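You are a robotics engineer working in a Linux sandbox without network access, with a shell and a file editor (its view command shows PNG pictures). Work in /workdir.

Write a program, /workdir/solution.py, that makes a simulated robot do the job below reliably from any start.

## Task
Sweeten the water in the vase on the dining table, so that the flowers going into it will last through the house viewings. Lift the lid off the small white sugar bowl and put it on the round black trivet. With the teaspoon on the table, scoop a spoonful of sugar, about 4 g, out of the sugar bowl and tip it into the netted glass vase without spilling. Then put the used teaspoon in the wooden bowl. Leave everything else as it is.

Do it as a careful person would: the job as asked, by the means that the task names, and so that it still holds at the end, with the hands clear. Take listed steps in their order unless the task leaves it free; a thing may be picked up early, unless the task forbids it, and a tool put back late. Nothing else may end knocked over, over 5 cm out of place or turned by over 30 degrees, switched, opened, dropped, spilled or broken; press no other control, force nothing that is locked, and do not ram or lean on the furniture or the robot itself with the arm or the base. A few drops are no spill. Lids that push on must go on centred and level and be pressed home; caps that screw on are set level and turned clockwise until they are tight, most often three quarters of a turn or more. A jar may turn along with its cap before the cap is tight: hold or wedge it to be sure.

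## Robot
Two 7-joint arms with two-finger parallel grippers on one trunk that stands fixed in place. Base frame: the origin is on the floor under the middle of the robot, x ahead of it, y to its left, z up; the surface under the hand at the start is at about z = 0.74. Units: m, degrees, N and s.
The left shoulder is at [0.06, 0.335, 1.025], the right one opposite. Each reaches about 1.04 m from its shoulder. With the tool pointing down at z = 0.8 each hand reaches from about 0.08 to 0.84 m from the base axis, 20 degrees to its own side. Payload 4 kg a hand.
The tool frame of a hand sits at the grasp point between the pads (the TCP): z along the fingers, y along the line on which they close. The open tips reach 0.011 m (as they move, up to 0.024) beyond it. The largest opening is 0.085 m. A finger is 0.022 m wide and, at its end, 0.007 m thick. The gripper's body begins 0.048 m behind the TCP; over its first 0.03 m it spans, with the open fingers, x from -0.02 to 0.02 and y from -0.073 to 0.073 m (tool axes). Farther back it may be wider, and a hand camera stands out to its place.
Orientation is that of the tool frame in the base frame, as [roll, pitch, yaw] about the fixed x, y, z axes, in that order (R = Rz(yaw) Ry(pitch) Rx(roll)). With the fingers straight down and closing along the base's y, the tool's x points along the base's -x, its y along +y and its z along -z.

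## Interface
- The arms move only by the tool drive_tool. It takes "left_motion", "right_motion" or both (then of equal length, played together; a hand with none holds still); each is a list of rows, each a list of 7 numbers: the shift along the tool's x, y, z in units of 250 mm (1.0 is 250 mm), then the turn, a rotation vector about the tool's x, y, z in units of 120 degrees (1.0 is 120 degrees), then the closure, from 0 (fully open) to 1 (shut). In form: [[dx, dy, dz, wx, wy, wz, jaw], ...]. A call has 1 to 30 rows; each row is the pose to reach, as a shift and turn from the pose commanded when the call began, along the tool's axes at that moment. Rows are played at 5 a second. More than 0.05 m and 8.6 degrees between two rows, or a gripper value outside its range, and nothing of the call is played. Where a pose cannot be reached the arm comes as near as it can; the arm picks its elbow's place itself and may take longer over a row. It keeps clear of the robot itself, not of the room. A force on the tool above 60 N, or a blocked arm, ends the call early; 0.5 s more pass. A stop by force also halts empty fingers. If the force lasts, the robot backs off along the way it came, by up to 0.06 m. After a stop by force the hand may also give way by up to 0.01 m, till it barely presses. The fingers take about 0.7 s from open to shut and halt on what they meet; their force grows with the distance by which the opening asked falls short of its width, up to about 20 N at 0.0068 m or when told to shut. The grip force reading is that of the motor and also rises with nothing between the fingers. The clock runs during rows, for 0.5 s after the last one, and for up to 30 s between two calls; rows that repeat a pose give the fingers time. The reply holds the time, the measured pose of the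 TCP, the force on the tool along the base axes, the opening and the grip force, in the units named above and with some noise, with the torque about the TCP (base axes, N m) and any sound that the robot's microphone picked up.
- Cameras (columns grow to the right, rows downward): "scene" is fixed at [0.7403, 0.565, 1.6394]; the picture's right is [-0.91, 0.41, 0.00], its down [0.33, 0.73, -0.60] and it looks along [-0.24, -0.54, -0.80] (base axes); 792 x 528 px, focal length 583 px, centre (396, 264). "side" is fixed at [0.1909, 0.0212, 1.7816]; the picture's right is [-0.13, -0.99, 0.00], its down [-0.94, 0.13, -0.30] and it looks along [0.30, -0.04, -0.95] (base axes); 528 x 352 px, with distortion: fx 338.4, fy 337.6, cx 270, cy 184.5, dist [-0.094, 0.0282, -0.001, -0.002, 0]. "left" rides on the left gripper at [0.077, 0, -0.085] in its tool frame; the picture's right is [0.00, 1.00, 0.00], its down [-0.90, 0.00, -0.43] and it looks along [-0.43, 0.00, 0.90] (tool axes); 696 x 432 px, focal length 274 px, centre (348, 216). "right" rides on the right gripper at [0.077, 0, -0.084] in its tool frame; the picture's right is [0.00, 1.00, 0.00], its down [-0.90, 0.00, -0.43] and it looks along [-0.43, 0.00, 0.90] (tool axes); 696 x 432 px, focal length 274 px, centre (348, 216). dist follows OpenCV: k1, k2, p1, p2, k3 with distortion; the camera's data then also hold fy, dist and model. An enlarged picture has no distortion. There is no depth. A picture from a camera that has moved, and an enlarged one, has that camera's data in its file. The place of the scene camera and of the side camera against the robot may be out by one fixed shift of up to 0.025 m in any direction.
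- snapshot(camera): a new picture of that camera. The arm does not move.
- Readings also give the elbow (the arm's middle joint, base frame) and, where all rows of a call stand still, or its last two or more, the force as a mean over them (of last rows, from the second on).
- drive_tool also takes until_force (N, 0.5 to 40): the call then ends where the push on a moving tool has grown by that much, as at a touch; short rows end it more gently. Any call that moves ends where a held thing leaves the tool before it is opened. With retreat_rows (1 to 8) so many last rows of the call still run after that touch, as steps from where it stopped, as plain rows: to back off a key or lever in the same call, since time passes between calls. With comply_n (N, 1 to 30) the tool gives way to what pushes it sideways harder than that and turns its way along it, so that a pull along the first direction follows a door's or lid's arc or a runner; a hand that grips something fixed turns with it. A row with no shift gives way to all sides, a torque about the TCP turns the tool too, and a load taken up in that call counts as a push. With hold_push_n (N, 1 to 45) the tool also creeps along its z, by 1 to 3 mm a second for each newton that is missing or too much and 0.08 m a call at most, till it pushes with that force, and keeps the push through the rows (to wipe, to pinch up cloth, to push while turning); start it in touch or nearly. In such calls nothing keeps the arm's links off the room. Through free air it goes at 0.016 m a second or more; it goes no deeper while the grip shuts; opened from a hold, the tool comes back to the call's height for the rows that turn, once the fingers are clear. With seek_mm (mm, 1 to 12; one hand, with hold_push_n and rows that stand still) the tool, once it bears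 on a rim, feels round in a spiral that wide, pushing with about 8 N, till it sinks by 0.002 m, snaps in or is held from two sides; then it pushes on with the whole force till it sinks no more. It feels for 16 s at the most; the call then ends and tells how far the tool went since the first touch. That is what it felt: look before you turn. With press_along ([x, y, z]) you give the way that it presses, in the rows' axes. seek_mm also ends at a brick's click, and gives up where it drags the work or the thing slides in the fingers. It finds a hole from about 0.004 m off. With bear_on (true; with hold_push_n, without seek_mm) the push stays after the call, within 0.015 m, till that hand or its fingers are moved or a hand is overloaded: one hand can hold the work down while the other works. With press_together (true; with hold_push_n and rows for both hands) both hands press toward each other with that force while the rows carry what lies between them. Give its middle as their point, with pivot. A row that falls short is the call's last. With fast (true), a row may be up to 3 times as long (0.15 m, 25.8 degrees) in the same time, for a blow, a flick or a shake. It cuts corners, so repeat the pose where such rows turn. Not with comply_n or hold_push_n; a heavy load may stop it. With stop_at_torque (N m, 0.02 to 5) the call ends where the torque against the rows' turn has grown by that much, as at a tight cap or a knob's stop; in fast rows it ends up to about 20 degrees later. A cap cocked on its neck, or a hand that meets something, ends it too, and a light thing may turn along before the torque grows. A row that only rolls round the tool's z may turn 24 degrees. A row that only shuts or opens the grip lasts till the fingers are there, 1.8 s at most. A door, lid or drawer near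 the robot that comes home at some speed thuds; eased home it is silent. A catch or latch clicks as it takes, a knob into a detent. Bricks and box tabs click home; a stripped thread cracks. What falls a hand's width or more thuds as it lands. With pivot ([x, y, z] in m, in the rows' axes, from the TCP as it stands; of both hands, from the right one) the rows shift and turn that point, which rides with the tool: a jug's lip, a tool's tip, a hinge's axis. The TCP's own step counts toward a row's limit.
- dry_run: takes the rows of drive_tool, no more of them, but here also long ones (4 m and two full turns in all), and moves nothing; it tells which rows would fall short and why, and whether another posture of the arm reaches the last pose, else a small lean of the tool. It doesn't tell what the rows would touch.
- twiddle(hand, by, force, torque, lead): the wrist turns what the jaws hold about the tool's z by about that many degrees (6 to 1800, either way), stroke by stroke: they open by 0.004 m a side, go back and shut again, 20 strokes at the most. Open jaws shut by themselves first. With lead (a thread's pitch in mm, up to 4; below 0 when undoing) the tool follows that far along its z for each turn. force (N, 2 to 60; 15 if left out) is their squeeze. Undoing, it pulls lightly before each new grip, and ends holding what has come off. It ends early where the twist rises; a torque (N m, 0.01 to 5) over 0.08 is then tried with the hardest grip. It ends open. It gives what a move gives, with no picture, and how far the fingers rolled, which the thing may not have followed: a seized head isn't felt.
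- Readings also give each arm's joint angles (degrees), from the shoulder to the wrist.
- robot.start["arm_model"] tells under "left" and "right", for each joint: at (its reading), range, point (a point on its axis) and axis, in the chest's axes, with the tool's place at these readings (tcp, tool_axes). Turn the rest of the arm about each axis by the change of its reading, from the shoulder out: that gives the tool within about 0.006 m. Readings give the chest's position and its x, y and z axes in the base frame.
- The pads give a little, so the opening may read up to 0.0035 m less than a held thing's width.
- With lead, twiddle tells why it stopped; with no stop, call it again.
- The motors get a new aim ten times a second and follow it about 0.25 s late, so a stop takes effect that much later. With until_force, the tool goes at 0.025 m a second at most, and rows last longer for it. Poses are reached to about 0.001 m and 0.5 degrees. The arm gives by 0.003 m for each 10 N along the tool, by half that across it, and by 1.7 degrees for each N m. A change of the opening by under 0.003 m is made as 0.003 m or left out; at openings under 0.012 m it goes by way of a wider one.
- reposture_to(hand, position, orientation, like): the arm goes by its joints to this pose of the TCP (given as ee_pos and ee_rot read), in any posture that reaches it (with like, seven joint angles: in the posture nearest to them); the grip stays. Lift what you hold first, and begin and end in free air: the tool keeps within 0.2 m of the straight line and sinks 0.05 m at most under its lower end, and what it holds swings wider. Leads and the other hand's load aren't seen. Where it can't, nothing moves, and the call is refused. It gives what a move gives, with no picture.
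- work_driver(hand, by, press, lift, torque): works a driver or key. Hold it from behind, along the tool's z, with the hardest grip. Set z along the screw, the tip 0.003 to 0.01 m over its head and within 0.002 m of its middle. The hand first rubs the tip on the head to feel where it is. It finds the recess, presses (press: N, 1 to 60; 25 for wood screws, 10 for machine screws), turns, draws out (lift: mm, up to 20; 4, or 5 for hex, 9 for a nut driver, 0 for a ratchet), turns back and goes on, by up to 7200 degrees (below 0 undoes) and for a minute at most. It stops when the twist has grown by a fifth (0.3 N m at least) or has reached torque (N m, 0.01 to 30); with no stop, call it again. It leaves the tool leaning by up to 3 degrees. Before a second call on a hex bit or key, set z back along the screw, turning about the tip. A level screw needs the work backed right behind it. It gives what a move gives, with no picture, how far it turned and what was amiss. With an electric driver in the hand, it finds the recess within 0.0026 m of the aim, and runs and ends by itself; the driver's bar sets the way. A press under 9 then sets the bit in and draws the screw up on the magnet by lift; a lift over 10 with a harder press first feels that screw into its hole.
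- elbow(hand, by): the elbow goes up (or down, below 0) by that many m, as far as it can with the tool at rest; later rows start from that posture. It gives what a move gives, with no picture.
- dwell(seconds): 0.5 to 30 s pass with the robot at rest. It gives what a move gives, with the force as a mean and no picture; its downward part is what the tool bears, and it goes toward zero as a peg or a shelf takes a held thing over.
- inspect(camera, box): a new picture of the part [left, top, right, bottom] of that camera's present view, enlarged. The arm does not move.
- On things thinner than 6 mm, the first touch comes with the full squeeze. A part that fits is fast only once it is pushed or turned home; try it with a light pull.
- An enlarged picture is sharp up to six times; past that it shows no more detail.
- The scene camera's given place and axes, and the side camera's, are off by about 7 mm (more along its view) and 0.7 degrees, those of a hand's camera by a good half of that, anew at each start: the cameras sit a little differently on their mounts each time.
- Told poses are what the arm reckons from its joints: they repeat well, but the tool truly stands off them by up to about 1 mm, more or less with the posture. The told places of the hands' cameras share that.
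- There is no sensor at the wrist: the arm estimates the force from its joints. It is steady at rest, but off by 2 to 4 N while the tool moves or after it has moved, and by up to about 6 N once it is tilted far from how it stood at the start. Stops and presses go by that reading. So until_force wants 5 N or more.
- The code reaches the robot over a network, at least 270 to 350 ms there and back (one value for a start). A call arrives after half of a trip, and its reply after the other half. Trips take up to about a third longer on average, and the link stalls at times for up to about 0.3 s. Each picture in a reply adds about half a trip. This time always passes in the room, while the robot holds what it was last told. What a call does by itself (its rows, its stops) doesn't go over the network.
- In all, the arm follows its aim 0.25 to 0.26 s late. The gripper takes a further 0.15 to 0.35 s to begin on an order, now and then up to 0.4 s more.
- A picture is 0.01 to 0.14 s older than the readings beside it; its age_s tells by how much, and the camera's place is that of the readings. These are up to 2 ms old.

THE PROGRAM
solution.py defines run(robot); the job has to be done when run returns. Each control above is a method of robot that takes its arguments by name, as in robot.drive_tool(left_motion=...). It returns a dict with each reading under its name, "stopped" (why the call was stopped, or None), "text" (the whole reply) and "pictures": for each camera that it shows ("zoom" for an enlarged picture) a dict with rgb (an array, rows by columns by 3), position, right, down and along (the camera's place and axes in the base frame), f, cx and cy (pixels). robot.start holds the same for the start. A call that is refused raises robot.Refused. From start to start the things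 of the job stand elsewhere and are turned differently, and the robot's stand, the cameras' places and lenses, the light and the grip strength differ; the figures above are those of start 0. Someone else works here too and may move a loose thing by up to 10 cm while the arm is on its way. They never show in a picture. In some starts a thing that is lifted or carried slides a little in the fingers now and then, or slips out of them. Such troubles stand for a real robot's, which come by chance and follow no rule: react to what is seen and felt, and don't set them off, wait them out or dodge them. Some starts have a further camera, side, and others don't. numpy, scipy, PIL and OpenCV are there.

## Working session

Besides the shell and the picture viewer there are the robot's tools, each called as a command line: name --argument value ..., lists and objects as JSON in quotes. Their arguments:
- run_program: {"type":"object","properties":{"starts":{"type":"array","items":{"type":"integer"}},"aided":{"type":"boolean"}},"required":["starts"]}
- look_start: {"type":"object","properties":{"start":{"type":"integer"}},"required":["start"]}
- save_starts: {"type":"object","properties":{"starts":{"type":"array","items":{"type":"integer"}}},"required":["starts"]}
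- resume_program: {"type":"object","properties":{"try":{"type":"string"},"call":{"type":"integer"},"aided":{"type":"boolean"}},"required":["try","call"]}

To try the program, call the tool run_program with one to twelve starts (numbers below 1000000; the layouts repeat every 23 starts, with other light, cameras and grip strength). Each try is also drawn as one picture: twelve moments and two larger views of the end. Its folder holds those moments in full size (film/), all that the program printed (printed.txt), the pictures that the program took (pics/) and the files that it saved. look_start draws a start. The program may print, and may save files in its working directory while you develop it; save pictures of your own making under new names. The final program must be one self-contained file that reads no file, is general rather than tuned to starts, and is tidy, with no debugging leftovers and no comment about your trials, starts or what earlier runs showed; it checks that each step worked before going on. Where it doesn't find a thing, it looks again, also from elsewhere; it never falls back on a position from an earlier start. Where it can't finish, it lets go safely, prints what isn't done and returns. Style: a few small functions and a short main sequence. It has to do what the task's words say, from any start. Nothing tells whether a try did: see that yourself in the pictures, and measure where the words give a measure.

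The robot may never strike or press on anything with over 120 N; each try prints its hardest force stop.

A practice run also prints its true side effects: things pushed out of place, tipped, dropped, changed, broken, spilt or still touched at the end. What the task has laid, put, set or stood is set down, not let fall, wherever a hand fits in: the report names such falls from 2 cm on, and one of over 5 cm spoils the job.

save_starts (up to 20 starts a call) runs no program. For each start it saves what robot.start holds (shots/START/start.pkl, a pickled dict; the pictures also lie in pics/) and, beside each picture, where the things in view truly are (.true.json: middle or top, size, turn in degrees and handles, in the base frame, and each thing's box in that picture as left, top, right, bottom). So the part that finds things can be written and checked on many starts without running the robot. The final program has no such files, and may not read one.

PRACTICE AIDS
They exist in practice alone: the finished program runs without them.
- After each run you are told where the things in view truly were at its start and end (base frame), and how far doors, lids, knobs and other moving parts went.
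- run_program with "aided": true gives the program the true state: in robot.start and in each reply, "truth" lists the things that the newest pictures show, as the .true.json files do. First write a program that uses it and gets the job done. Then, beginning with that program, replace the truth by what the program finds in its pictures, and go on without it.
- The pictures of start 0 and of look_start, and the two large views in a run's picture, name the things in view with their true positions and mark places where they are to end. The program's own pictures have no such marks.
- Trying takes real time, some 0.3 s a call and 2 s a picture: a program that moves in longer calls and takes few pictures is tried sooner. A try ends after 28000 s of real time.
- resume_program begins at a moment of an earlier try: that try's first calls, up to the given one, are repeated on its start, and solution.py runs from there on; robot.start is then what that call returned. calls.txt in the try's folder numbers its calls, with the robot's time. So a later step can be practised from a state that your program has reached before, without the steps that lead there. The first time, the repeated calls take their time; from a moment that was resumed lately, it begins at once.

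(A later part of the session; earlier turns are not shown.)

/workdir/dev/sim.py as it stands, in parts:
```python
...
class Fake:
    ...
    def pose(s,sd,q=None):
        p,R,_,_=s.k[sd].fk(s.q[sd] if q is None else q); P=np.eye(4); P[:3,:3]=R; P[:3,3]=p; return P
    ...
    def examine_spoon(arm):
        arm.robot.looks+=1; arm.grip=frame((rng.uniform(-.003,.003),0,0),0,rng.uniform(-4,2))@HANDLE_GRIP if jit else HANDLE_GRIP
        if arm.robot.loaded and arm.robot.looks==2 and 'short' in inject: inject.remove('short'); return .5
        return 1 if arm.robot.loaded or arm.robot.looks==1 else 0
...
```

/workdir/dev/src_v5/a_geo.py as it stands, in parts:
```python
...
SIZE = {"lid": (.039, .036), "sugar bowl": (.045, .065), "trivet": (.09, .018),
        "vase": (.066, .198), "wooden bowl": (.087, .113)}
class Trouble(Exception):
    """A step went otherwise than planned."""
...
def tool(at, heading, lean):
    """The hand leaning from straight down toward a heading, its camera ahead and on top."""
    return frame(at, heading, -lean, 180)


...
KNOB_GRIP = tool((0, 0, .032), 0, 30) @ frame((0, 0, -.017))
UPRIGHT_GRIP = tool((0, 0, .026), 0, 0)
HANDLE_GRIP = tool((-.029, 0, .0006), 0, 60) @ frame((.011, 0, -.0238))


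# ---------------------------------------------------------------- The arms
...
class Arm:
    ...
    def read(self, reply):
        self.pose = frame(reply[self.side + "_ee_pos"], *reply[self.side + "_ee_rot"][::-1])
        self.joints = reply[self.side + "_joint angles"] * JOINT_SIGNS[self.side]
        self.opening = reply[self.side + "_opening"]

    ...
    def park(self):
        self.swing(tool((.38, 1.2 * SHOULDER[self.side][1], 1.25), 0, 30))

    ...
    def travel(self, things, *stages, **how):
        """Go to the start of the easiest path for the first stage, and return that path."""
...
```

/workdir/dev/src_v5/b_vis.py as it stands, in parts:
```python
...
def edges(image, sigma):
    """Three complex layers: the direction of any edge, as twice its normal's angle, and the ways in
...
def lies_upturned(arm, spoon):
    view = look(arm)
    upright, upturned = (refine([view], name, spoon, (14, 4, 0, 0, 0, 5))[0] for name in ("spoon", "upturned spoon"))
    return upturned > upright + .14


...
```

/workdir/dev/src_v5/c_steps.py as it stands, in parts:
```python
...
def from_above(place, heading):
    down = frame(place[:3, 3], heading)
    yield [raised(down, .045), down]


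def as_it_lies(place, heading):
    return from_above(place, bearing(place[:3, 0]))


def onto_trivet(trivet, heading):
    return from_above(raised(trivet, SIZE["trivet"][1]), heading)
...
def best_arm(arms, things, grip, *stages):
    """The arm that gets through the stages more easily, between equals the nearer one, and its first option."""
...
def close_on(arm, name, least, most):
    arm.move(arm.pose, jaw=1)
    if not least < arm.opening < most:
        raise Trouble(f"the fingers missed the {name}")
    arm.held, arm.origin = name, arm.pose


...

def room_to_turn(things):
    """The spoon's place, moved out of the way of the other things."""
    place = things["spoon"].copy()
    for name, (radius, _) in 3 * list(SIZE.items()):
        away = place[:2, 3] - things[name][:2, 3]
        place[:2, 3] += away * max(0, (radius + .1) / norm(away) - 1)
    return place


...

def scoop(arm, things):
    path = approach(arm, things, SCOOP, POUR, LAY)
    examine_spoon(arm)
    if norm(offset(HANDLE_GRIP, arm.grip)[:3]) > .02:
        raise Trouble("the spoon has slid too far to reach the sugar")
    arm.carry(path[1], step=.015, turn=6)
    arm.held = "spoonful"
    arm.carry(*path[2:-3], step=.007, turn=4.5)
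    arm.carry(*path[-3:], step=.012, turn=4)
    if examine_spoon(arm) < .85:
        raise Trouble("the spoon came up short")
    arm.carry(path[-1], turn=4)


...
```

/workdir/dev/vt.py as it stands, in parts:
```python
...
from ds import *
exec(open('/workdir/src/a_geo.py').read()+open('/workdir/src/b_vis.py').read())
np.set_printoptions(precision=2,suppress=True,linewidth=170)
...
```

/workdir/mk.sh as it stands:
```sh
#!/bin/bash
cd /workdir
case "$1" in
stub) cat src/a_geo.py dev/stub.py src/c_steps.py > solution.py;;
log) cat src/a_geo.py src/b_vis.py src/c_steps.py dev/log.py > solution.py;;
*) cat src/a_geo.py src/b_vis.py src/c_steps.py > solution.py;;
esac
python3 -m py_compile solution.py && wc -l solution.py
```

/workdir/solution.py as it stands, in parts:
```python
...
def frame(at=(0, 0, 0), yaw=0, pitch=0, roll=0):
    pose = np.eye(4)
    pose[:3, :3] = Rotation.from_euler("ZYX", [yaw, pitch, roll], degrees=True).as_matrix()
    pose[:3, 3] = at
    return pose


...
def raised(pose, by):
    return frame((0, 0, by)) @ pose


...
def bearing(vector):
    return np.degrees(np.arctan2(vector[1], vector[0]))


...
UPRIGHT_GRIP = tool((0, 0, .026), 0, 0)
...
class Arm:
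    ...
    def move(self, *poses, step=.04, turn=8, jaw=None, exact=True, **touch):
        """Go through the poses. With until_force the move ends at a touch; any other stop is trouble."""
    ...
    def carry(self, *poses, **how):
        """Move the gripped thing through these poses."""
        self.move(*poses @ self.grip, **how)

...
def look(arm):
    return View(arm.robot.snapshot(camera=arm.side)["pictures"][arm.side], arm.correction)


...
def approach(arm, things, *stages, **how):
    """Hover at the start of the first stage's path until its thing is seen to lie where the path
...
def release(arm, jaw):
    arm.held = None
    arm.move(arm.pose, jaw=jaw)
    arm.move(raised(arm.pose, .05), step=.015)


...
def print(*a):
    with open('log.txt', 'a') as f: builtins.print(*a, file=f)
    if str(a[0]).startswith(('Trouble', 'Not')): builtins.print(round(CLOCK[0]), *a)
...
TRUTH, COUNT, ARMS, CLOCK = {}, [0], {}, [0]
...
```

run_program --starts '[112,45,118,57]' --aided true

```text
start 112: the program ran to its end; ended at 236 s after 102 calls; force stops 0; side effects: none; picture: runs/048_start112/film.png
truly, at the start (base frame, m): sugar bowl lid middle [0.63, 0.45, 0.816], turned -90.0 degrees; trivet middle [0.62, 0.72, 0.749], turned -90.0 degrees; teaspoon middle [0.629, 0.104, 0.747], turned 32.0 degrees; sugar bowl middle [0.63, 0.45, 0.772], turned -90.0 degrees; netted glass vase middle [1.023, 0.444, 0.839], turned 125.0 degrees; wooden bowl middle [0.397, 0.32, 0.799], turned -133.0 degrees; checked place mat middle [0.362, 0.534, 0.741], its own corners [[0.213, 0.761, 0.742], [0.214, 0.319, 0.742], [0.506, 0.312, 0.742], [0.505, 0.754, 0.742]], 100% lying open
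truly, at the end (base frame, m): sugar bowl lid middle [0.63, 0.45, 0.816], turned -90.0 degrees; trivet middle [0.62, 0.72, 0.749], turned -90.0 degrees; teaspoon middle [0.609, 0.233, 0.747], turned -80.0 degrees; sugar bowl middle [0.63, 0.45, 0.772], turned -90.0 degrees; netted glass vase middle [1.023, 0.444, 0.839], turned 125.0 degrees; wooden bowl middle [0.397, 0.32, 0.799], turned -133.0 degrees; checked place mat middle [0.976, 0.165, 0.741], its own corners [[0.749, 0.016, 0.742], [1.191, 0.018, 0.742], [1.198, 0.31, 0.742], [0.756, 0.308, 0.743]], 100% lying open; checked place mat middle [0.362, 0.534, 0.741], its own corners [[0.213, 0.761, 0.742], [0.214, 0.319, 0.742], [0.506, 0.312, 0.742], [0.505, 0.754, 0.742]], 100% lying open

start 45: the program ran to its end; ended at 238 s after 99 calls; force stops 0; side effects: none; picture: runs/048_start45/film.png
truly, at the start (base frame, m): sugar bowl lid middle [0.63, -0.05, 0.816], turned -90.0 degrees; trivet middle [0.62, 0.22, 0.749], turned -90.0 degrees; teaspoon middle [0.442, -0.285, 0.747], turned 56.0 degrees; sugar bowl middle [0.63, -0.05, 0.772], turned -90.0 degrees; netted glass vase middle [0.832, -0.073, 0.839], turned -29.0 degrees; wooden bowl middle [0.347, 0.016, 0.798], turned -143.0 degrees; checked place mat middle [0.361, 0.034, 0.741], its own corners [[0.212, 0.261, 0.742], [0.214, -0.181, 0.742], [0.506, -0.188, 0.742], [0.505, 0.254, 0.742]], 100% lying open
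truly, at the end (base frame, m): sugar bowl lid middle [0.63, -0.05, 0.816], turned -90.0 degrees; trivet middle [0.62, 0.22, 0.749], turned -90.0 degrees; teaspoon middle [0.601, -0.284, 0.747], turned -75.0 degrees; sugar bowl middle [0.63, -0.05, 0.772], turned -90.0 degrees; netted glass vase middle [0.832, -0.073, 0.839], turned -29.0 degrees; wooden bowl middle [0.347, 0.016, 0.798], turned -143.0 degrees; checked place mat middle [0.976, -0.335, 0.741], its own corners [[0.749, -0.484, 0.742], [1.191, -0.482, 0.742], [1.198, -0.19, 0.742], [0.756, -0.191, 0.743]], 100% lying open; checked place mat middle [0.361, 0.034, 0.741], its own corners [[0.212, 0.261, 0.742], [0.214, -0.181, 0.742], [0.506, -0.188, 0.742], [0.505, 0.254, 0.742]], 100% lying open

start 118: the program ran to its end; ended at 281 s after 111 calls; force stops 0; side effects: none; picture: runs/048_start118/film.png
truly, at the start (base frame, m): sugar bowl lid middle [0.63, -0.05, 0.816], turned -90.0 degrees; trivet middle [0.62, 0.22, 0.749], turned -90.0 degrees; teaspoon middle [0.542, -0.159, 0.747], turned -99.0 degrees; sugar bowl middle [0.63, -0.05, 0.772], turned -90.0 degrees; netted glass vase middle [0.872, -0.061, 0.839], turned -155.0 degrees; wooden bowl middle [0.374, -0.023, 0.798], turned 94.0 degrees; checked place mat middle [0.361, 0.034, 0.741], its own corners [[0.213, 0.261, 0.742], [0.214, -0.181, 0.742], [0.506, -0.188, 0.742], [0.505, 0.254, 0.742]], 100% lying open; salt shaker middle [0.45, 0.4, 0.784], turned -90.0 degrees
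truly, at the end (base frame, m): sugar bowl lid middle [0.63, -0.05, 0.816], turned -90.0 degrees; trivet middle [0.62, 0.22, 0.749], turned -90.0 degrees; teaspoon middle [0.614, -0.275, 0.747], turned 149.0 degrees; sugar bowl middle [0.63, -0.05, 0.772], turned -90.0 degrees; netted glass vase middle [0.872, -0.061, 0.839], turned -155.0 degrees; wooden bowl middle [0.374, -0.023, 0.798], turned 94.0 degrees; checked place mat middle [0.976, -0.335, 0.741], its own corners [[0.749, -0.484, 0.742], [1.191, -0.482, 0.742], [1.198, -0.19, 0.742], [0.756, -0.192, 0.743]], 100% lying open; checked place mat middle [0.361, 0.034, 0.741], its own corners [[0.213, 0.261, 0.742], [0.214, -0.181, 0.742], [0.506, -0.188, 0.742], [0.505, 0.254, 0.742]], 100% lying open

start 57: the program ran to its end; ended at 232 s after 105 calls; force stops 0; side effects: none; picture: runs/048_start57/film.png
truly, at the start (base frame, m): sugar bowl lid middle [0.63, -0.25, 0.816], turned -90.0 degrees; trivet middle [0.62, 0.02, 0.749], turned -90.0 degrees; teaspoon middle [0.624, -0.418, 0.747], turned -11.0 degrees; sugar bowl middle [0.63, -0.25, 0.772], turned -90.0 degrees; netted glass vase middle [1.031, -0.27, 0.839], turned 44.0 degrees; wooden bowl middle [0.341, -0.113, 0.798], turned -71.0 degrees; checked place mat middle [0.361, -0.166, 0.741], its own corners [[0.212, 0.061, 0.742], [0.214, -0.381, 0.742], [0.506, -0.388, 0.742], [0.505, 0.054, 0.742]], 100% lying open; salt shaker middle [0.45, 0.2, 0.784], turned -90.0 degrees
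truly, at the end (base frame, m): sugar bowl lid middle [0.63, -0.25, 0.816], turned -90.0 degrees; trivet middle [0.62, 0.02, 0.749], turned -90.0 degrees; teaspoon middle [0.612, -0.479, 0.748], turned -17.0 degrees; sugar bowl middle [0.63, -0.25, 0.772], turned -90.0 degrees; netted glass vase middle [1.031, -0.27, 0.839], turned 44.0 degrees; wooden bowl middle [0.341, -0.113, 0.798], turned -71.0 degrees; checked place mat middle [0.976, -0.535, 0.741], its own corners [[0.749, -0.684, 0.742], [1.191, -0.682, 0.742], [1.198, -0.39, 0.742], [0.756, -0.391, 0.743]], 100% lying open; checked place mat middle [0.361, -0.166, 0.741], its own corners [[0.212, 0.061, 0.742], [0.214, -0.381, 0.742], [0.506, -0.388, 0.742], [0.505, 0.054, 0.742]], 100% lying open
88 Trouble 0 the spoon slipped out open 0.0 hand [0.61, -0.471] -36 spoon [0.611, -0.478] -16 tilt 150 goal -122
102 Trouble 1 the fingers missed the spoon open 0.0 hand [0.608, -0.475] -13 spoon [0.612, -0.477] -13 tilt 176 goal 94
194 Trouble 6 the spoon slipped out open 0.0 hand [0.609, -0.472] -40 spoon [0.613, -0.474] -17 tilt 176 goal -123
```

```bash
cd /workdir && cat > dev/inject_turn2.py <<'EOF'

def move_lid(arms, things):
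    if "x" in things: return
    things["x"] = 1; c = things["sugar bowl"][:3, 3]; arm = arms[1]; arm.grip = UPRIGHT_GRIP
    def see(tag):
        name = "spoon"; look(arm); t = TRUTH["teaspoon"]; S = arm.pose @ inv(arm.grip); e = S[:3, :3].T @ (t["centre"] - S[:3, 3]) * 1000
        return f"{tag} o{arm.opening*1000:.1f} t{t['tilt']} ({e[0]:.0f},{e[1]:.0f},{e[2]:.0f}) y{(t['yaw'] - bearing(S[:3,0]) + 180) % 360 - 180:.0f}"
    for k in range(6):
        _, down = approach(arm, things, ("spoon", as_it_lies), jaw=.3); out = [see("hover")]
        arm.carry(raised(down, .012), jaw=.7, step=.015)
        arm.carry(raised(down, -.004), until_force=10); out.append(see(f"down{(arm.pose @ inv(arm.grip))[2,3]:.4f}"))
        arm.move(arm.pose, jaw=1); out.append(see("shut"))
        arm.carry(raised(down, .004)); out.append(see("lift"))
        for a in (15, 30, 60):
            arm.carry(raised(down, .004) @ frame(yaw=a * (1 if k % 2 else -1))); out.append(see(str(a)))
        goal = down @ frame(yaw=60 * (1 if k % 2 else -1)); arm.carry(goal); out.append(see("set")); things["spoon"] = goal
        release(arm, .7); print("Trouble", *out, sep=" | ") if False else print("Trouble", " | ".join(out))
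def sweeten(*a): pass
def put_away(*a): pass
EOF
./mk.sh log && cat dev/inject_turn2.py >> solution.py
```

```text
840 solution.py
```

run_program --starts '[57]' --aided true

```text
start 57: the program ran to its end; ended at 196 s after 140 calls; force stops 0; side effects: none; picture: runs/049_start57/film.png
truly, at the start (base frame, m): sugar bowl lid middle [0.63, -0.25, 0.816], turned -90.0 degrees; trivet middle [0.62, 0.02, 0.749], turned -90.0 degrees; teaspoon middle [0.624, -0.418, 0.747], turned -11.0 degrees; sugar bowl middle [0.63, -0.25, 0.772], turned -90.0 degrees; netted glass vase middle [1.031, -0.27, 0.839], turned 44.0 degrees; wooden bowl middle [0.341, -0.113, 0.798], turned -71.0 degrees; checked place mat middle [0.361, -0.166, 0.741], its own corners [[0.212, 0.061, 0.742], [0.214, -0.381, 0.742], [0.506, -0.388, 0.742], [0.505, 0.054, 0.742]], 100% lying open; salt shaker middle [0.45, 0.2, 0.784], turned -90.0 degrees
truly, at the end (base frame, m): sugar bowl lid middle [0.63, -0.25, 0.816], turned -90.0 degrees; trivet middle [0.62, 0.02, 0.749], turned -90.0 degrees; teaspoon middle [0.659, -0.355, 0.747], turned -27.0 degrees; sugar bowl middle [0.63, -0.25, 0.772], turned -90.0 degrees; netted glass vase middle [1.031, -0.27, 0.839], turned 44.0 degrees; wooden bowl middle [0.341, -0.113, 0.798], turned -71.0 degrees; checked place mat middle [0.361, -0.166, 0.741], its own corners [[0.212, 0.061, 0.742], [0.214, -0.381, 0.742], [0.506, -0.388, 0.742], [0.505, 0.054, 0.742]], 100% lying open; checked place mat middle [0.976, -0.535, 0.741], its own corners [[0.749, -0.684, 0.742], [1.191, -0.682, 0.742], [1.198, -0.39, 0.742], [0.756, -0.391, 0.743]], 100% lying open
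93 Trouble hover o59.2 t13 (-1,2,-37) y-2 | down0.7364 o25.2 t13 (2,-0,11) y-1 | shut o6.4 t1 (1,0,10) y-1 | lift o6.4 t1 (1,1,11) y-1 | 15 o6.4 t0 (1,1,10) y-1 | 30 o6.4 t1 (0,2,11) y-1 | 60 o6.4 t0 (0,2,11) y-2 | set o6.4 t1 (0,2,10) y-2
113 Trouble hover o60.0 t3 (-1,2,-38) y-1 | down0.7365 o26.0 t3 (0,-1,11) y0 | shut o6.4 t5 (0,1,10) y-2 | lift o6.4 t6 (0,2,11) y-1 | 15 o6.4 t5 (-0,0,10) y-1 | 30 o6.4 t5 (1,1,10) y-2 | 60 o6.4 t5 (1,1,11) y-2 | set o6.4 t5 (2,1,11) y-2
134 Trouble hover o60.0 t18 (1,-3,-38) y-2 | down0.7363 o26.0 t18 (1,-0,11) y1 | shut o6.4 t10 (2,1,10) y1 | lift o6.4 t10 (2,2,11) y1 | 15 o6.4 t11 (1,1,10) y0 | 30 o6.4 t11 (2,1,10) y1 | 60 o6.4 t10 (1,2,10) y0 | set o6.4 t10 (0,2,11) y0
155 Trouble hover o60.0 t5 (0,3,-38) y1 | down0.7366 o26.0 t5 (0,-0,10) y-0 | shut o6.4 t0 (-0,2,10) y-1 | lift o6.4 t0 (0,1,10) y-1 | 15 o6.4 t0 (1,2,10) y-1 | 30 o6.4 t1 (1,2,10) y-1 | 60 o6.4 t0 (2,0,10) y-1 | set o6.4 t0 (1,0,10) y-1
175 Trouble hover o60.0 t0 (1,1,-38) y-1 | down0.7372 o26.0 t0 (0,0,10) y-1 | shut o6.4 t1 (2,1,10) y-1 | lift o6.4 t1 (1,0,11) y-1 | 15 o6.4 t2 (1,2,10) y-1 | 30 o6.4 t2 (1,2,11) y-1 | 60 o6.4 t2 (0,1,10) y-1 | set o6.4 t2 (1,2,10) y-1
196 Trouble hover o60.0 t0 (-0,2,-38) y-1 | down0.7364 o26.0 t0 (-0,1,11) y-1 | shut o6.4 t0 (1,2,10) y-2 | lift o6.4 t0 (1,1,10) y-1 | 15 o6.4 t1 (0,2,11) y-1 | 30 o6.4 t0 (2,1,9) y-1 | 60 o6.4 t0 (1,1,11) y-2 | set o6.4 t1 (1,-0,11) y-1
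```

```bash
cd /workdir && python3 - <<'EOF'
def rep(a,b):
    global s
    assert s.count(a)==1,a
    s=s.replace(a,b)
p='/workdir/src/a_geo.py'; s=open(p).read()
rep('''UPRIGHT_GRIP = tool((0, 0, .026), 0, 0)
HANDLE_GRIP = tool((-.029, 0, .0006), 0, 60) @ frame((.011, 0, -.0238))
''','''HANDLE_GRIP = tool((-.029, 0, .0006), 0, 60) @ frame((.011, 0, -.0238))
UPRIGHT_GRIP = tool((-.025, 0, .0006), 0, 0) @ frame((0, 0, -.0238))
''')
open(p,'w').write(s)
p='/workdir/src/c_steps.py'; s=open(p).read()
rep('''def as_it_lies(place, heading):
    return from_above(place, bearing(place[:3, 0]))


''','')
a=s.index('def room_to_turn('); b=s.index('def scoop(')
s=s[:a]+'''def clear_place(things, spoon):
    """The spoon's place, drawn in from the table's edge toward the sugar bowl, yet out of the way of all things."""
    place = spoon.copy()
    for name, (radius, _) in 3 * list(SIZE.items()):
        away = place[:2, 3] - things[name][:2, 3]
        place[:2, 3] += away * (np.clip(norm(away), radius + .1, .28 if name == "sugar bowl" else 9) / norm(away) - 1)
    return place


def pinch_handle(arm, spoon):
    """Lay the spoon level by pressing the handle's flat end onto the table, then shut on the handle's edges."""
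    press = spoon @ frame((-.026, 0, .0016))
    arm.carry(raised(press, .04), jaw=1)
    arm.carry(raised(press, .007), step=.015)
    arm.carry(raised(press, -.004), step=.0015, until_force=5)
    arm.carry(raised(press, .008))
    arm.carry(raised(spoon, .012), jaw=.72)
    arm.carry(spoon, step=.005)
    close_on(arm, "spoon", .006, .011)


def turn_spoon(arms, things, goal):
    """Bring the spoon, barely lifted, to another place and turn it there."""
    def turning(spoon, ahead):
        for flip in (0, 180):
            hand = UPRIGHT_GRIP @ frame(yaw=flip) @ inv(UPRIGHT_GRIP)
            yaws = [(bearing(pose[:3, 0]) + flip - ahead + 180) % 360 - 180 + ahead - flip for pose in (spoon, goal)]
            across = [raised(pose, .012) for pose in (spoon, *(frame(goal[:3, 3], yaw) for yaw in np.linspace(*yaws, 4)))]
            yield [raised(spoon, .054), spoon, *across, goal] @ hand

    arm, _ = best_arm(arms, things, UPRIGHT_GRIP, ("spoon", turning))
    _, down, *onward = approach(arm, things, ("spoon", turning), jaw=.3) @ UPRIGHT_GRIP
    arm.grip = inv(things["spoon"]) @ down
    pinch_handle(arm, things["spoon"])
    arm.move(*onward, step=.02)
    things["spoon"] = goal
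    release(arm, .7)
    arm.park()


def take_spoon(arms, things, *later):
    """Take the spoon by its handle, with the arm that suits the later stages, and return that arm."""
    def lifting(spoon, _):
        yield [raised(spoon, .045), spoon, raised(spoon, .03), raised(clear_place(things, spoon), .03)]

    arm, option = best_arm(arms, things, HANDLE_GRIP, ("spoon", lifting), *later)
    if option.ease < .5:
        moved = {**things, "spoon": clear_place(things, things["spoon"])}
        other, turned = best_arm(arms, moved, HANDLE_GRIP, ("spoon", from_above), *later)
        if turned.ease > option.ease + .1:
            turn_spoon(arms, things, turned.path[1])
            arm, other.grip = other, HANDLE_GRIP
    _, spoon, *onward = approach(arm, things, ("spoon", lifting), *later, jaw=.3)
    upturned = lies_upturned(arm, spoon)
    pinch_handle(arm, spoon)
    arm.carry(*onward, step=.01)
    if upturned:
        arm.carry(*arm.travel({**things, "spoon": clear_place(things, spoon)}, ("spoon", overturning)), step=.015)
        release(arm, .6)
        raise Trouble("the spoon lay upside down and had to be turned over")
    examine_spoon(arm)
    return arm


'''+s[b:]
open(p,'w').write(s)
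EOF
sed -n 60,100p dev/sim.py | cut -c1-330
```

```text
    def dry_run(s,**kw):
        sd,e=s.play(kw,False); return {'text':'every row is in reach' if e<.003 else sd+' hand would fall short'}
    def reposture_to(s,hand,position,orientation,like):
        k=s.k[hand]; P=frame(position,*orientation[::-1]); like=np.radians(like); s.swings+=1
        a=np.radians(postures(hand,P)[0]); b=a.copy(); b[5]*=-1; b[[4,6]]=(b[[4,6]]+2*np.pi)%(2*np.pi)-np.pi
        c=[ik(k,P,np.clip(x,k.lim[:,0],k.lim[:,1]),40) for x in (a*JOINT_SIGNS[hand],b*JOINT_SIGNS[hand],like)]; c=[q for q,e in c if e<2e-3]
        if not c: raise s.Refused('no posture')
        s.q[hand]=min(c,key=lambda q:norm(q-like)); s.track(hand); return s.reply(hand)
def simulate(n,verbose=False,jit=0,inject=(),seed=0):
    T=truth(n); rng=np.random.default_rng([n,seed]); G=globals(); inject=list(inject)
    W={k:frame([*T[v]['centre'][:2],TABLE+.058*(k=='lid')],T[v]['yaw']*(k=='spoon')) for k,v in NAMES.items()}
    if jit:
        for _ in range(999):
            V={k:frame(np.r_[rng.uniform(-jit,jit,2)*(1,.999),0])@p@frame(yaw=rng.uniform(-180,180)*(k=='spoon')) for k,p in W.items() if k!='lid'}
            if all(apart(V[a],V[b])>SIZE.get(a,(.07,))[0]+SIZE.get(b,(.07,))[0]+.04 for a in V for b in V if a<b): break
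        W={**V,'lid':raised(V['sugar bowl'],.058)}
    def survey(arms,things):
        for k in W: things.setdefault(k,W[k])
    def locate(arm,name,things):
        if name in inject and arm.held: inject.remove(name); raise Trouble('inj')
        arm.robot.loaded=name=='sugar bowl'; arm.robot.looks=0
    def examine_spoon(arm):
        arm.robot.looks+=1; arm.grip=frame((rng.uniform(-.003,.003),0,0),0,rng.uniform(-4,2))@HANDLE_GRIP if jit else HANDLE_GRIP
        if arm.robot.loaded and arm.robot.looks==2 and 'short' in inject: inject.remove('short'); return .5
        return 1 if arm.robot.loaded or arm.robot.looks==1 else 0
    tr=[]
    G.update(survey=survey,locate=locate,examine_spoon=examine_spoon,lies_upturned=lambda *a:'up' in inject and not inject.remove('up'),refine=lambda *a:(1,a[2]),look=lambda a:None,print=lambda *a:(tr.append(' '.join(map(str,a))) if str(a[0]).startswith(('Trouble','Not')) else __builtins__.print(*a) if hasattr(__builtins__,'prin
    r=Fake(n,verbose); run(r); return r.worst,[t for t in tr if 'inj' not in t and 'came up' not in t and 'upside' not in t],r.swings
def job(a): return a,simulate(*a)
if __name__=='__main__':
    import argparse,multiprocessing as mp
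    ap=argparse.ArgumentParser(); ap.add_argument('-v',action='store_true'); ap.add_argument('-j',type=float,default=0); ap.add_argument('-i',default=''); ap.add_argument('-n',type=int,default=1); ap.add_argument('-s',type=int,default=0); ap.add_argument('-a',action='store_true'); ap.add_argument('L',type=int,nargs='*'); A=ap.pa
    jobs=[(n,A.v,A.j,A.i.split(',') if A.i else (),sd) for sd in range(A.s,A.s+A.n) for n in A.L or range(23)]; M=[];bad=0
    with mp.Pool(1 if A.v else 2) as p:
        for a,(w,tr,sw) in p.imap(job,jobs):
            M.append((w['m'][0],w['e'][0],w['ease'][0],sw)); bad+=bool(tr)
            if A.a or A.v or tr or w['m'][0]<8 or w['e'][0]<1.05 or w['err']>4: sys.stdout.write(f'{a[0]}/{a[4]} {w} {tr[:2]} {len(tr)} {tr[-1][:8] if tr else ""}\n'); sys.stdout.flush()
    M=np.array(M); sys.stdout.write(f'n {len(M)} troubled {bad} margin pct {np.percentile(M[:,0],[0,10,50])} elbow {np.percentile(M[:,1],[0,10,50])} ease {np.percentile(M[:,2],[0,10,50])} parks {M[:,3].mean():.2f}\n')
```

```bash
cd /workdir && ls && cat mk.sh && wc -l src/*.py && cat src/c_steps.py
```

```text
__pycache__
dev
m.png
m_left0.png
m_left1.png
m_right0.png
m_right1.png
m_scene0.png
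m_scene1.png
mk.sh
pics
runs
shots
solution.py
src
start0
tab.py
#!/bin/bash
cd /workdir
case "$1" in
stub) cat src/a_geo.py dev/stub.py src/c_steps.py > solution.py;;
log) cat src/a_geo.py src/b_vis.py src/c_steps.py dev/log.py > solution.py;;
*) cat src/a_geo.py src/b_vis.py src/c_steps.py > solution.py;;
esac
python3 -m py_compile solution.py && wc -l solution.py
  261 src/a_geo.py
  245 src/b_vis.py
  265 src/c_steps.py
  771 total


# ---------------------------------------------------------------- Plans: paths of the gripped thing at a place

def spoon_at(place, heading, ahead, up, pitch, roll=0, point=TIP):
    """The spoon's pose with one of its points ahead of and above a place."""
    return place @ frame(yaw=heading) @ frame((ahead, 0, up), 0, pitch, roll) @ inv(point)


def from_above(place, heading):
    down = frame(place[:3, 3], heading)
    yield [raised(down, .045), down]


def onto_trivet(trivet, heading):
    return from_above(raised(trivet, SIZE["trivet"][1]), heading)


def overturning(place, heading):
    """End over end, till the spoon leans on its tip."""
    keys = [(.07, .06, 0), (.03, .04, 45), (-.02, .03, 90), (-.07, .02, 125), (-.07, .006, 125)]
    yield [spoon_at(place, heading, *key) for key in keys]


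def scooping(bowl, heading):
    """Down to the floor, along it and up the far wall; then a tilt back settles the heap over the bowl."""
    keys = [(.055, .11, 25), (.015, .08, 40), (.004, .05, 50), (-.001, .025, 59), (-.001, .0095, 62),
            (.012, .0095, 54), (.022, .0105, 47), (.03, .017, 39), (.034, .025, 32), (.035, .035, 25),
            (.034, .045, 18), (.031, .057, 9), (.027, .07, 1), (.023, .1, -5), (.023, .11, -15), (.023, .12, -5)]
    yield [spoon_at(bowl, heading, *key) for key in keys]


def returning(bowl, heading):
    """Tip the spoon out inside the sugar bowl."""
    keys = [(.023, .12, -5), (.023, .08, 0), (.005, .05, 55), (.005, .1, 50)]
    yield [spoon_at(bowl, heading, *key) for key in keys]


def pouring(vase, heading):
    """Over the mouth, a roll to either side, and back."""
    keys = [(-.03, .24, -5, 0), (0, .22, -4, 0), (0, .215, 10, 40), (0, .215, 20, 60), (0, .215, 25, 100),
            (0, .215, 10, 40), (-.03, .24, -5, 0)]
    for way in (1, -1):
        yield [spoon_at(vase, heading, ahead, up, pitch, way * roll, HOLLOW) for ahead, up, pitch, roll in keys]


def laying(bowl, heading):
    yield [spoon_at(bowl, heading, .038, up, 38) for up in (.13, .018)]


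SCOOP, POUR, LAY = ("sugar bowl", scooping), ("vase", pouring), ("wooden bowl", laying)


# ---------------------------------------------------------------- The job

def best_arm(arms, things, grip, *stages):
    """The arm that gets through the stages more easily, between equals the nearer one, and its first option."""
    found = []
    for arm in sorted(arms, key=lambda arm: sum(norm(things[name][:3, 3] - SHOULDER[arm.side]) for name, _ in stages)):
        arm.grip = grip
        found.append((arm, arm.easiest(things, *stages)))
        if found[-1][1].ease > EASY:
            break
    return max(found, key=lambda one: one[1].ease)


def approach(arm, things, *stages, **how):
    """Hover at the start of the first stage's path until its thing is seen to lie where the path
    expects it. Return the path, trued up."""
    name = stages[0][0]
    for _ in range(4):
        place = things[name]
        path = arm.travel(things, *stages, **how)
        locate(arm, name, things)
        if steps(place, things[name], .012, 10) < 1:
            return things[name] @ inv(place) @ path
    raise Trouble(f"the {name} keeps moving")


def close_on(arm, name, least, most):
    arm.move(arm.pose, jaw=1)
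    if not least < arm.opening < most:
        raise Trouble(f"the fingers missed the {name}")
    arm.held, arm.origin = name, arm.pose


def release(arm, jaw):
    arm.held = None
    arm.move(arm.pose, jaw=jaw)
    arm.move(raised(arm.pose, .05), step=.015)


def move_lid(arms, things):
    stages = ("lid", from_above), ("trivet", onto_trivet)
    arm, _ = best_arm(arms, things, KNOB_GRIP, *stages)
    _, down = approach(arm, things, *stages, jaw=.45)
    arm.carry(down, until_force=10)
    close_on(arm, "lid", .014, .026)
    arm.carry(raised(down, .03), step=.01)
    _, down = approach(arm, things, stages[1])
    arm.carry(raised(down, .015), step=.015)
    arm.carry(raised(down, -.006), step=.003, until_force=6)
    release(arm, .45)
    things["lid"] = frame(down[:3, 3])
    locate(arm, "lid", things)
    locate(arm, "trivet", things)
    if apart(things["lid"], things["trivet"]) > .04:
        raise Trouble("the lid is not on the trivet")
    arm.park()


def clear_place(things, spoon):
    """The spoon's place, drawn in from the table's edge toward the sugar bowl, yet out of the way of all things."""
    place = spoon.copy()
    for name, (radius, _) in 3 * list(SIZE.items()):
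        away = place[:2, 3] - things[name][:2, 3]
        place[:2, 3] += away * (np.clip(norm(away), radius + .1, .28 if name == "sugar bowl" else 9) / norm(away) - 1)
    return place


def pinch_handle(arm, spoon):
    """Lay the spoon level by pressing the handle's flat end onto the table, then shut on the handle's edges."""
    press = spoon @ frame((-.026, 0, .0016))
    arm.carry(raised(press, .04), jaw=1)
    arm.carry(raised(press, .007), step=.015)
    arm.carry(raised(press, -.004), step=.0015, until_force=5)
    arm.carry(raised(press, .008))
    arm.carry(raised(spoon, .012), jaw=.72)
    arm.carry(spoon, step=.005)
    close_on(arm, "spoon", .006, .011)


def turn_spoon(arms, things, goal):
    """Bring the spoon, barely lifted, to another place and turn it there."""
    def turning(spoon, ahead):
        for flip in (0, 180):
            hand = UPRIGHT_GRIP @ frame(yaw=flip) @ inv(UPRIGHT_GRIP)
            yaws = [(bearing(pose[:3, 0]) + flip - ahead + 180) % 360 - 180 + ahead - flip for pose in (spoon, goal)]
            across = [raised(pose, .012) for pose in (spoon, *(frame(goal[:3, 3], yaw) for yaw in np.linspace(*yaws, 4)))]
            yield [raised(spoon, .054), spoon, *across, goal] @ hand

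    arm, _ = best_arm(arms, things, UPRIGHT_GRIP, ("spoon", turning))
    _, down, *onward = approach(arm, things, ("spoon", turning), jaw=.3) @ UPRIGHT_GRIP
    arm.grip = inv(things["spoon"]) @ down
    pinch_handle(arm, things["spoon"])
    arm.move(*onward, step=.02)
    things["spoon"] = goal
    release(arm, .7)
    arm.park()


def take_spoon(arms, things, *later):
    """Take the spoon by its handle, with the arm that suits the later stages, and return that arm."""
    def lifting(spoon, _):
        yield [raised(spoon, .045), spoon, raised(spoon, .03), raised(clear_place(things, spoon), .03)]

    arm, option = best_arm(arms, things, HANDLE_GRIP, ("spoon", lifting), *later)
    if option.ease < .5:
        moved = {**things, "spoon": clear_place(things, things["spoon"])}
        other, turned = best_arm(arms, moved, HANDLE_GRIP, ("spoon", from_above), *later)
        if turned.ease > option.ease + .1:
            turn_spoon(arms, things, turned.path[1])
            arm, other.grip = other, HANDLE_GRIP
    _, spoon, *onward = approach(arm, things, ("spoon", lifting), *later, jaw=.3)
    upturned = lies_upturned(arm, spoon)
    pinch_handle(arm, spoon)
    arm.carry(*onward, step=.01)
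    if upturned:
        arm.carry(*arm.travel({**things, "spoon": clear_place(things, spoon)}, ("spoon", overturning)), step=.015)
        release(arm, .6)
        raise Trouble("the spoon lay upside down and had to be turned over")
    examine_spoon(arm)
    return arm


def scoop(arm, things):
    path = approach(arm, things, SCOOP, POUR, LAY)
    examine_spoon(arm)
    if norm(offset(HANDLE_GRIP, arm.grip)[:3]) > .02:
        raise Trouble("the spoon has slid too far to reach the sugar")
    arm.carry(path[1], step=.015, turn=6)
    arm.held = "spoonful"
    arm.carry(*path[2:-3], step=.007, turn=4.5)
    arm.carry(*path[-3:], step=.012, turn=4)
    if examine_spoon(arm) < .85:
        raise Trouble("the spoon came up short")
    arm.carry(path[-1], turn=4)


def pour(arm, things):
    path = approach(arm, things, POUR, LAY, step=.02, turn=4)
    if examine_spoon(arm) < .7:
        raise Trouble("the sugar was lost on the way")
    things["sugar"] = things["vase"]  # from here on, no second spoonful is fetched
    for _ in range(3):
        arm.carry(*path[1:-2], path[-3], step=.012, turn=6)
        arm.carry(*path[-2:], step=.02)
        if examine_spoon(arm) < .6:
            arm.held = "spoon"
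            return
    raise Trouble("the sugar stays on the spoon")


def sweeten(arms, things):
    if "sugar" in things:
        print("Not certain: that all of the sugar went into the vase; no more is added")
        return
    arm = take_spoon(arms, things, SCOOP, POUR, LAY)
    scoop(arm, things)
    pour(arm, things)


def put_away(arms, things):
    arm = next((arm for arm in arms if arm.held), None) or take_spoon(arms, things, LAY)
    _, down = approach(arm, things, LAY)
    examine_spoon(arm)
    arm.carry(down, step=.015)
    release(arm, .75)
    arm.move(raised(arm.pose, .06), jaw=.3)
    locate(arm, "wooden bowl", things)
    fit, spoon = refine([look(arm)], "spoon", down, (20, 20, 15, 0, 15, 30))
    if fit < .65 or apart(spoon, things["wooden bowl"]) > .06:
        raise Trouble("the spoon is not seen in the wooden bowl")
    arm.park()


def let_go(arm, things):
    """Return any sugar to its bowl, set down what the hand holds where it came from, and get clear."""
    if arm.held == "spoonful":
        arm.move(raised(arm.pose, .05), step=.01)
        arm.carry(*approach(arm, things, ("sugar bowl", returning), step=.02, turn=4), step=.012, turn=6)
        arm.held = "spoon"
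    if arm.held:
        arm.grip = inv(things[arm.held]) @ arm.origin
        arm.carry(arm.travel(things, (arm.held, from_above))[1], step=.005, until_force=8)
    if arm.jaw > .45:
        release(arm, .45)
    arm.park()


def succeeds(robot, *actions):
    try:
        for action, *arguments in actions:
            action(*arguments)
        return True
    except (Trouble, robot.Refused) as trouble:
        print("Trouble:", trouble)
        return False


def run(robot):
    arms, things = [Arm(robot, side) for side in SHOULDER], {}
    jobs = [(move_lid, "put the lid on the trivet"),
            (sweeten, "tip a spoonful of sugar into the vase"),
            (put_away, "lay the spoon in the wooden bowl")]
    for _ in range(10):
        cleared = all([succeeds(robot, (let_go, arm, things)) for arm in arms])
        if cleared and succeeds(robot, (survey, arms, things)):
            while jobs and succeeds(robot, (jobs[0][0], arms, things)):
                del jobs[0]
        if not jobs:
            return
    for arm in arms:
        succeeds(robot, (let_go, arm, things))
    print("Not done:", "; ".join(what for _, what in jobs))
```

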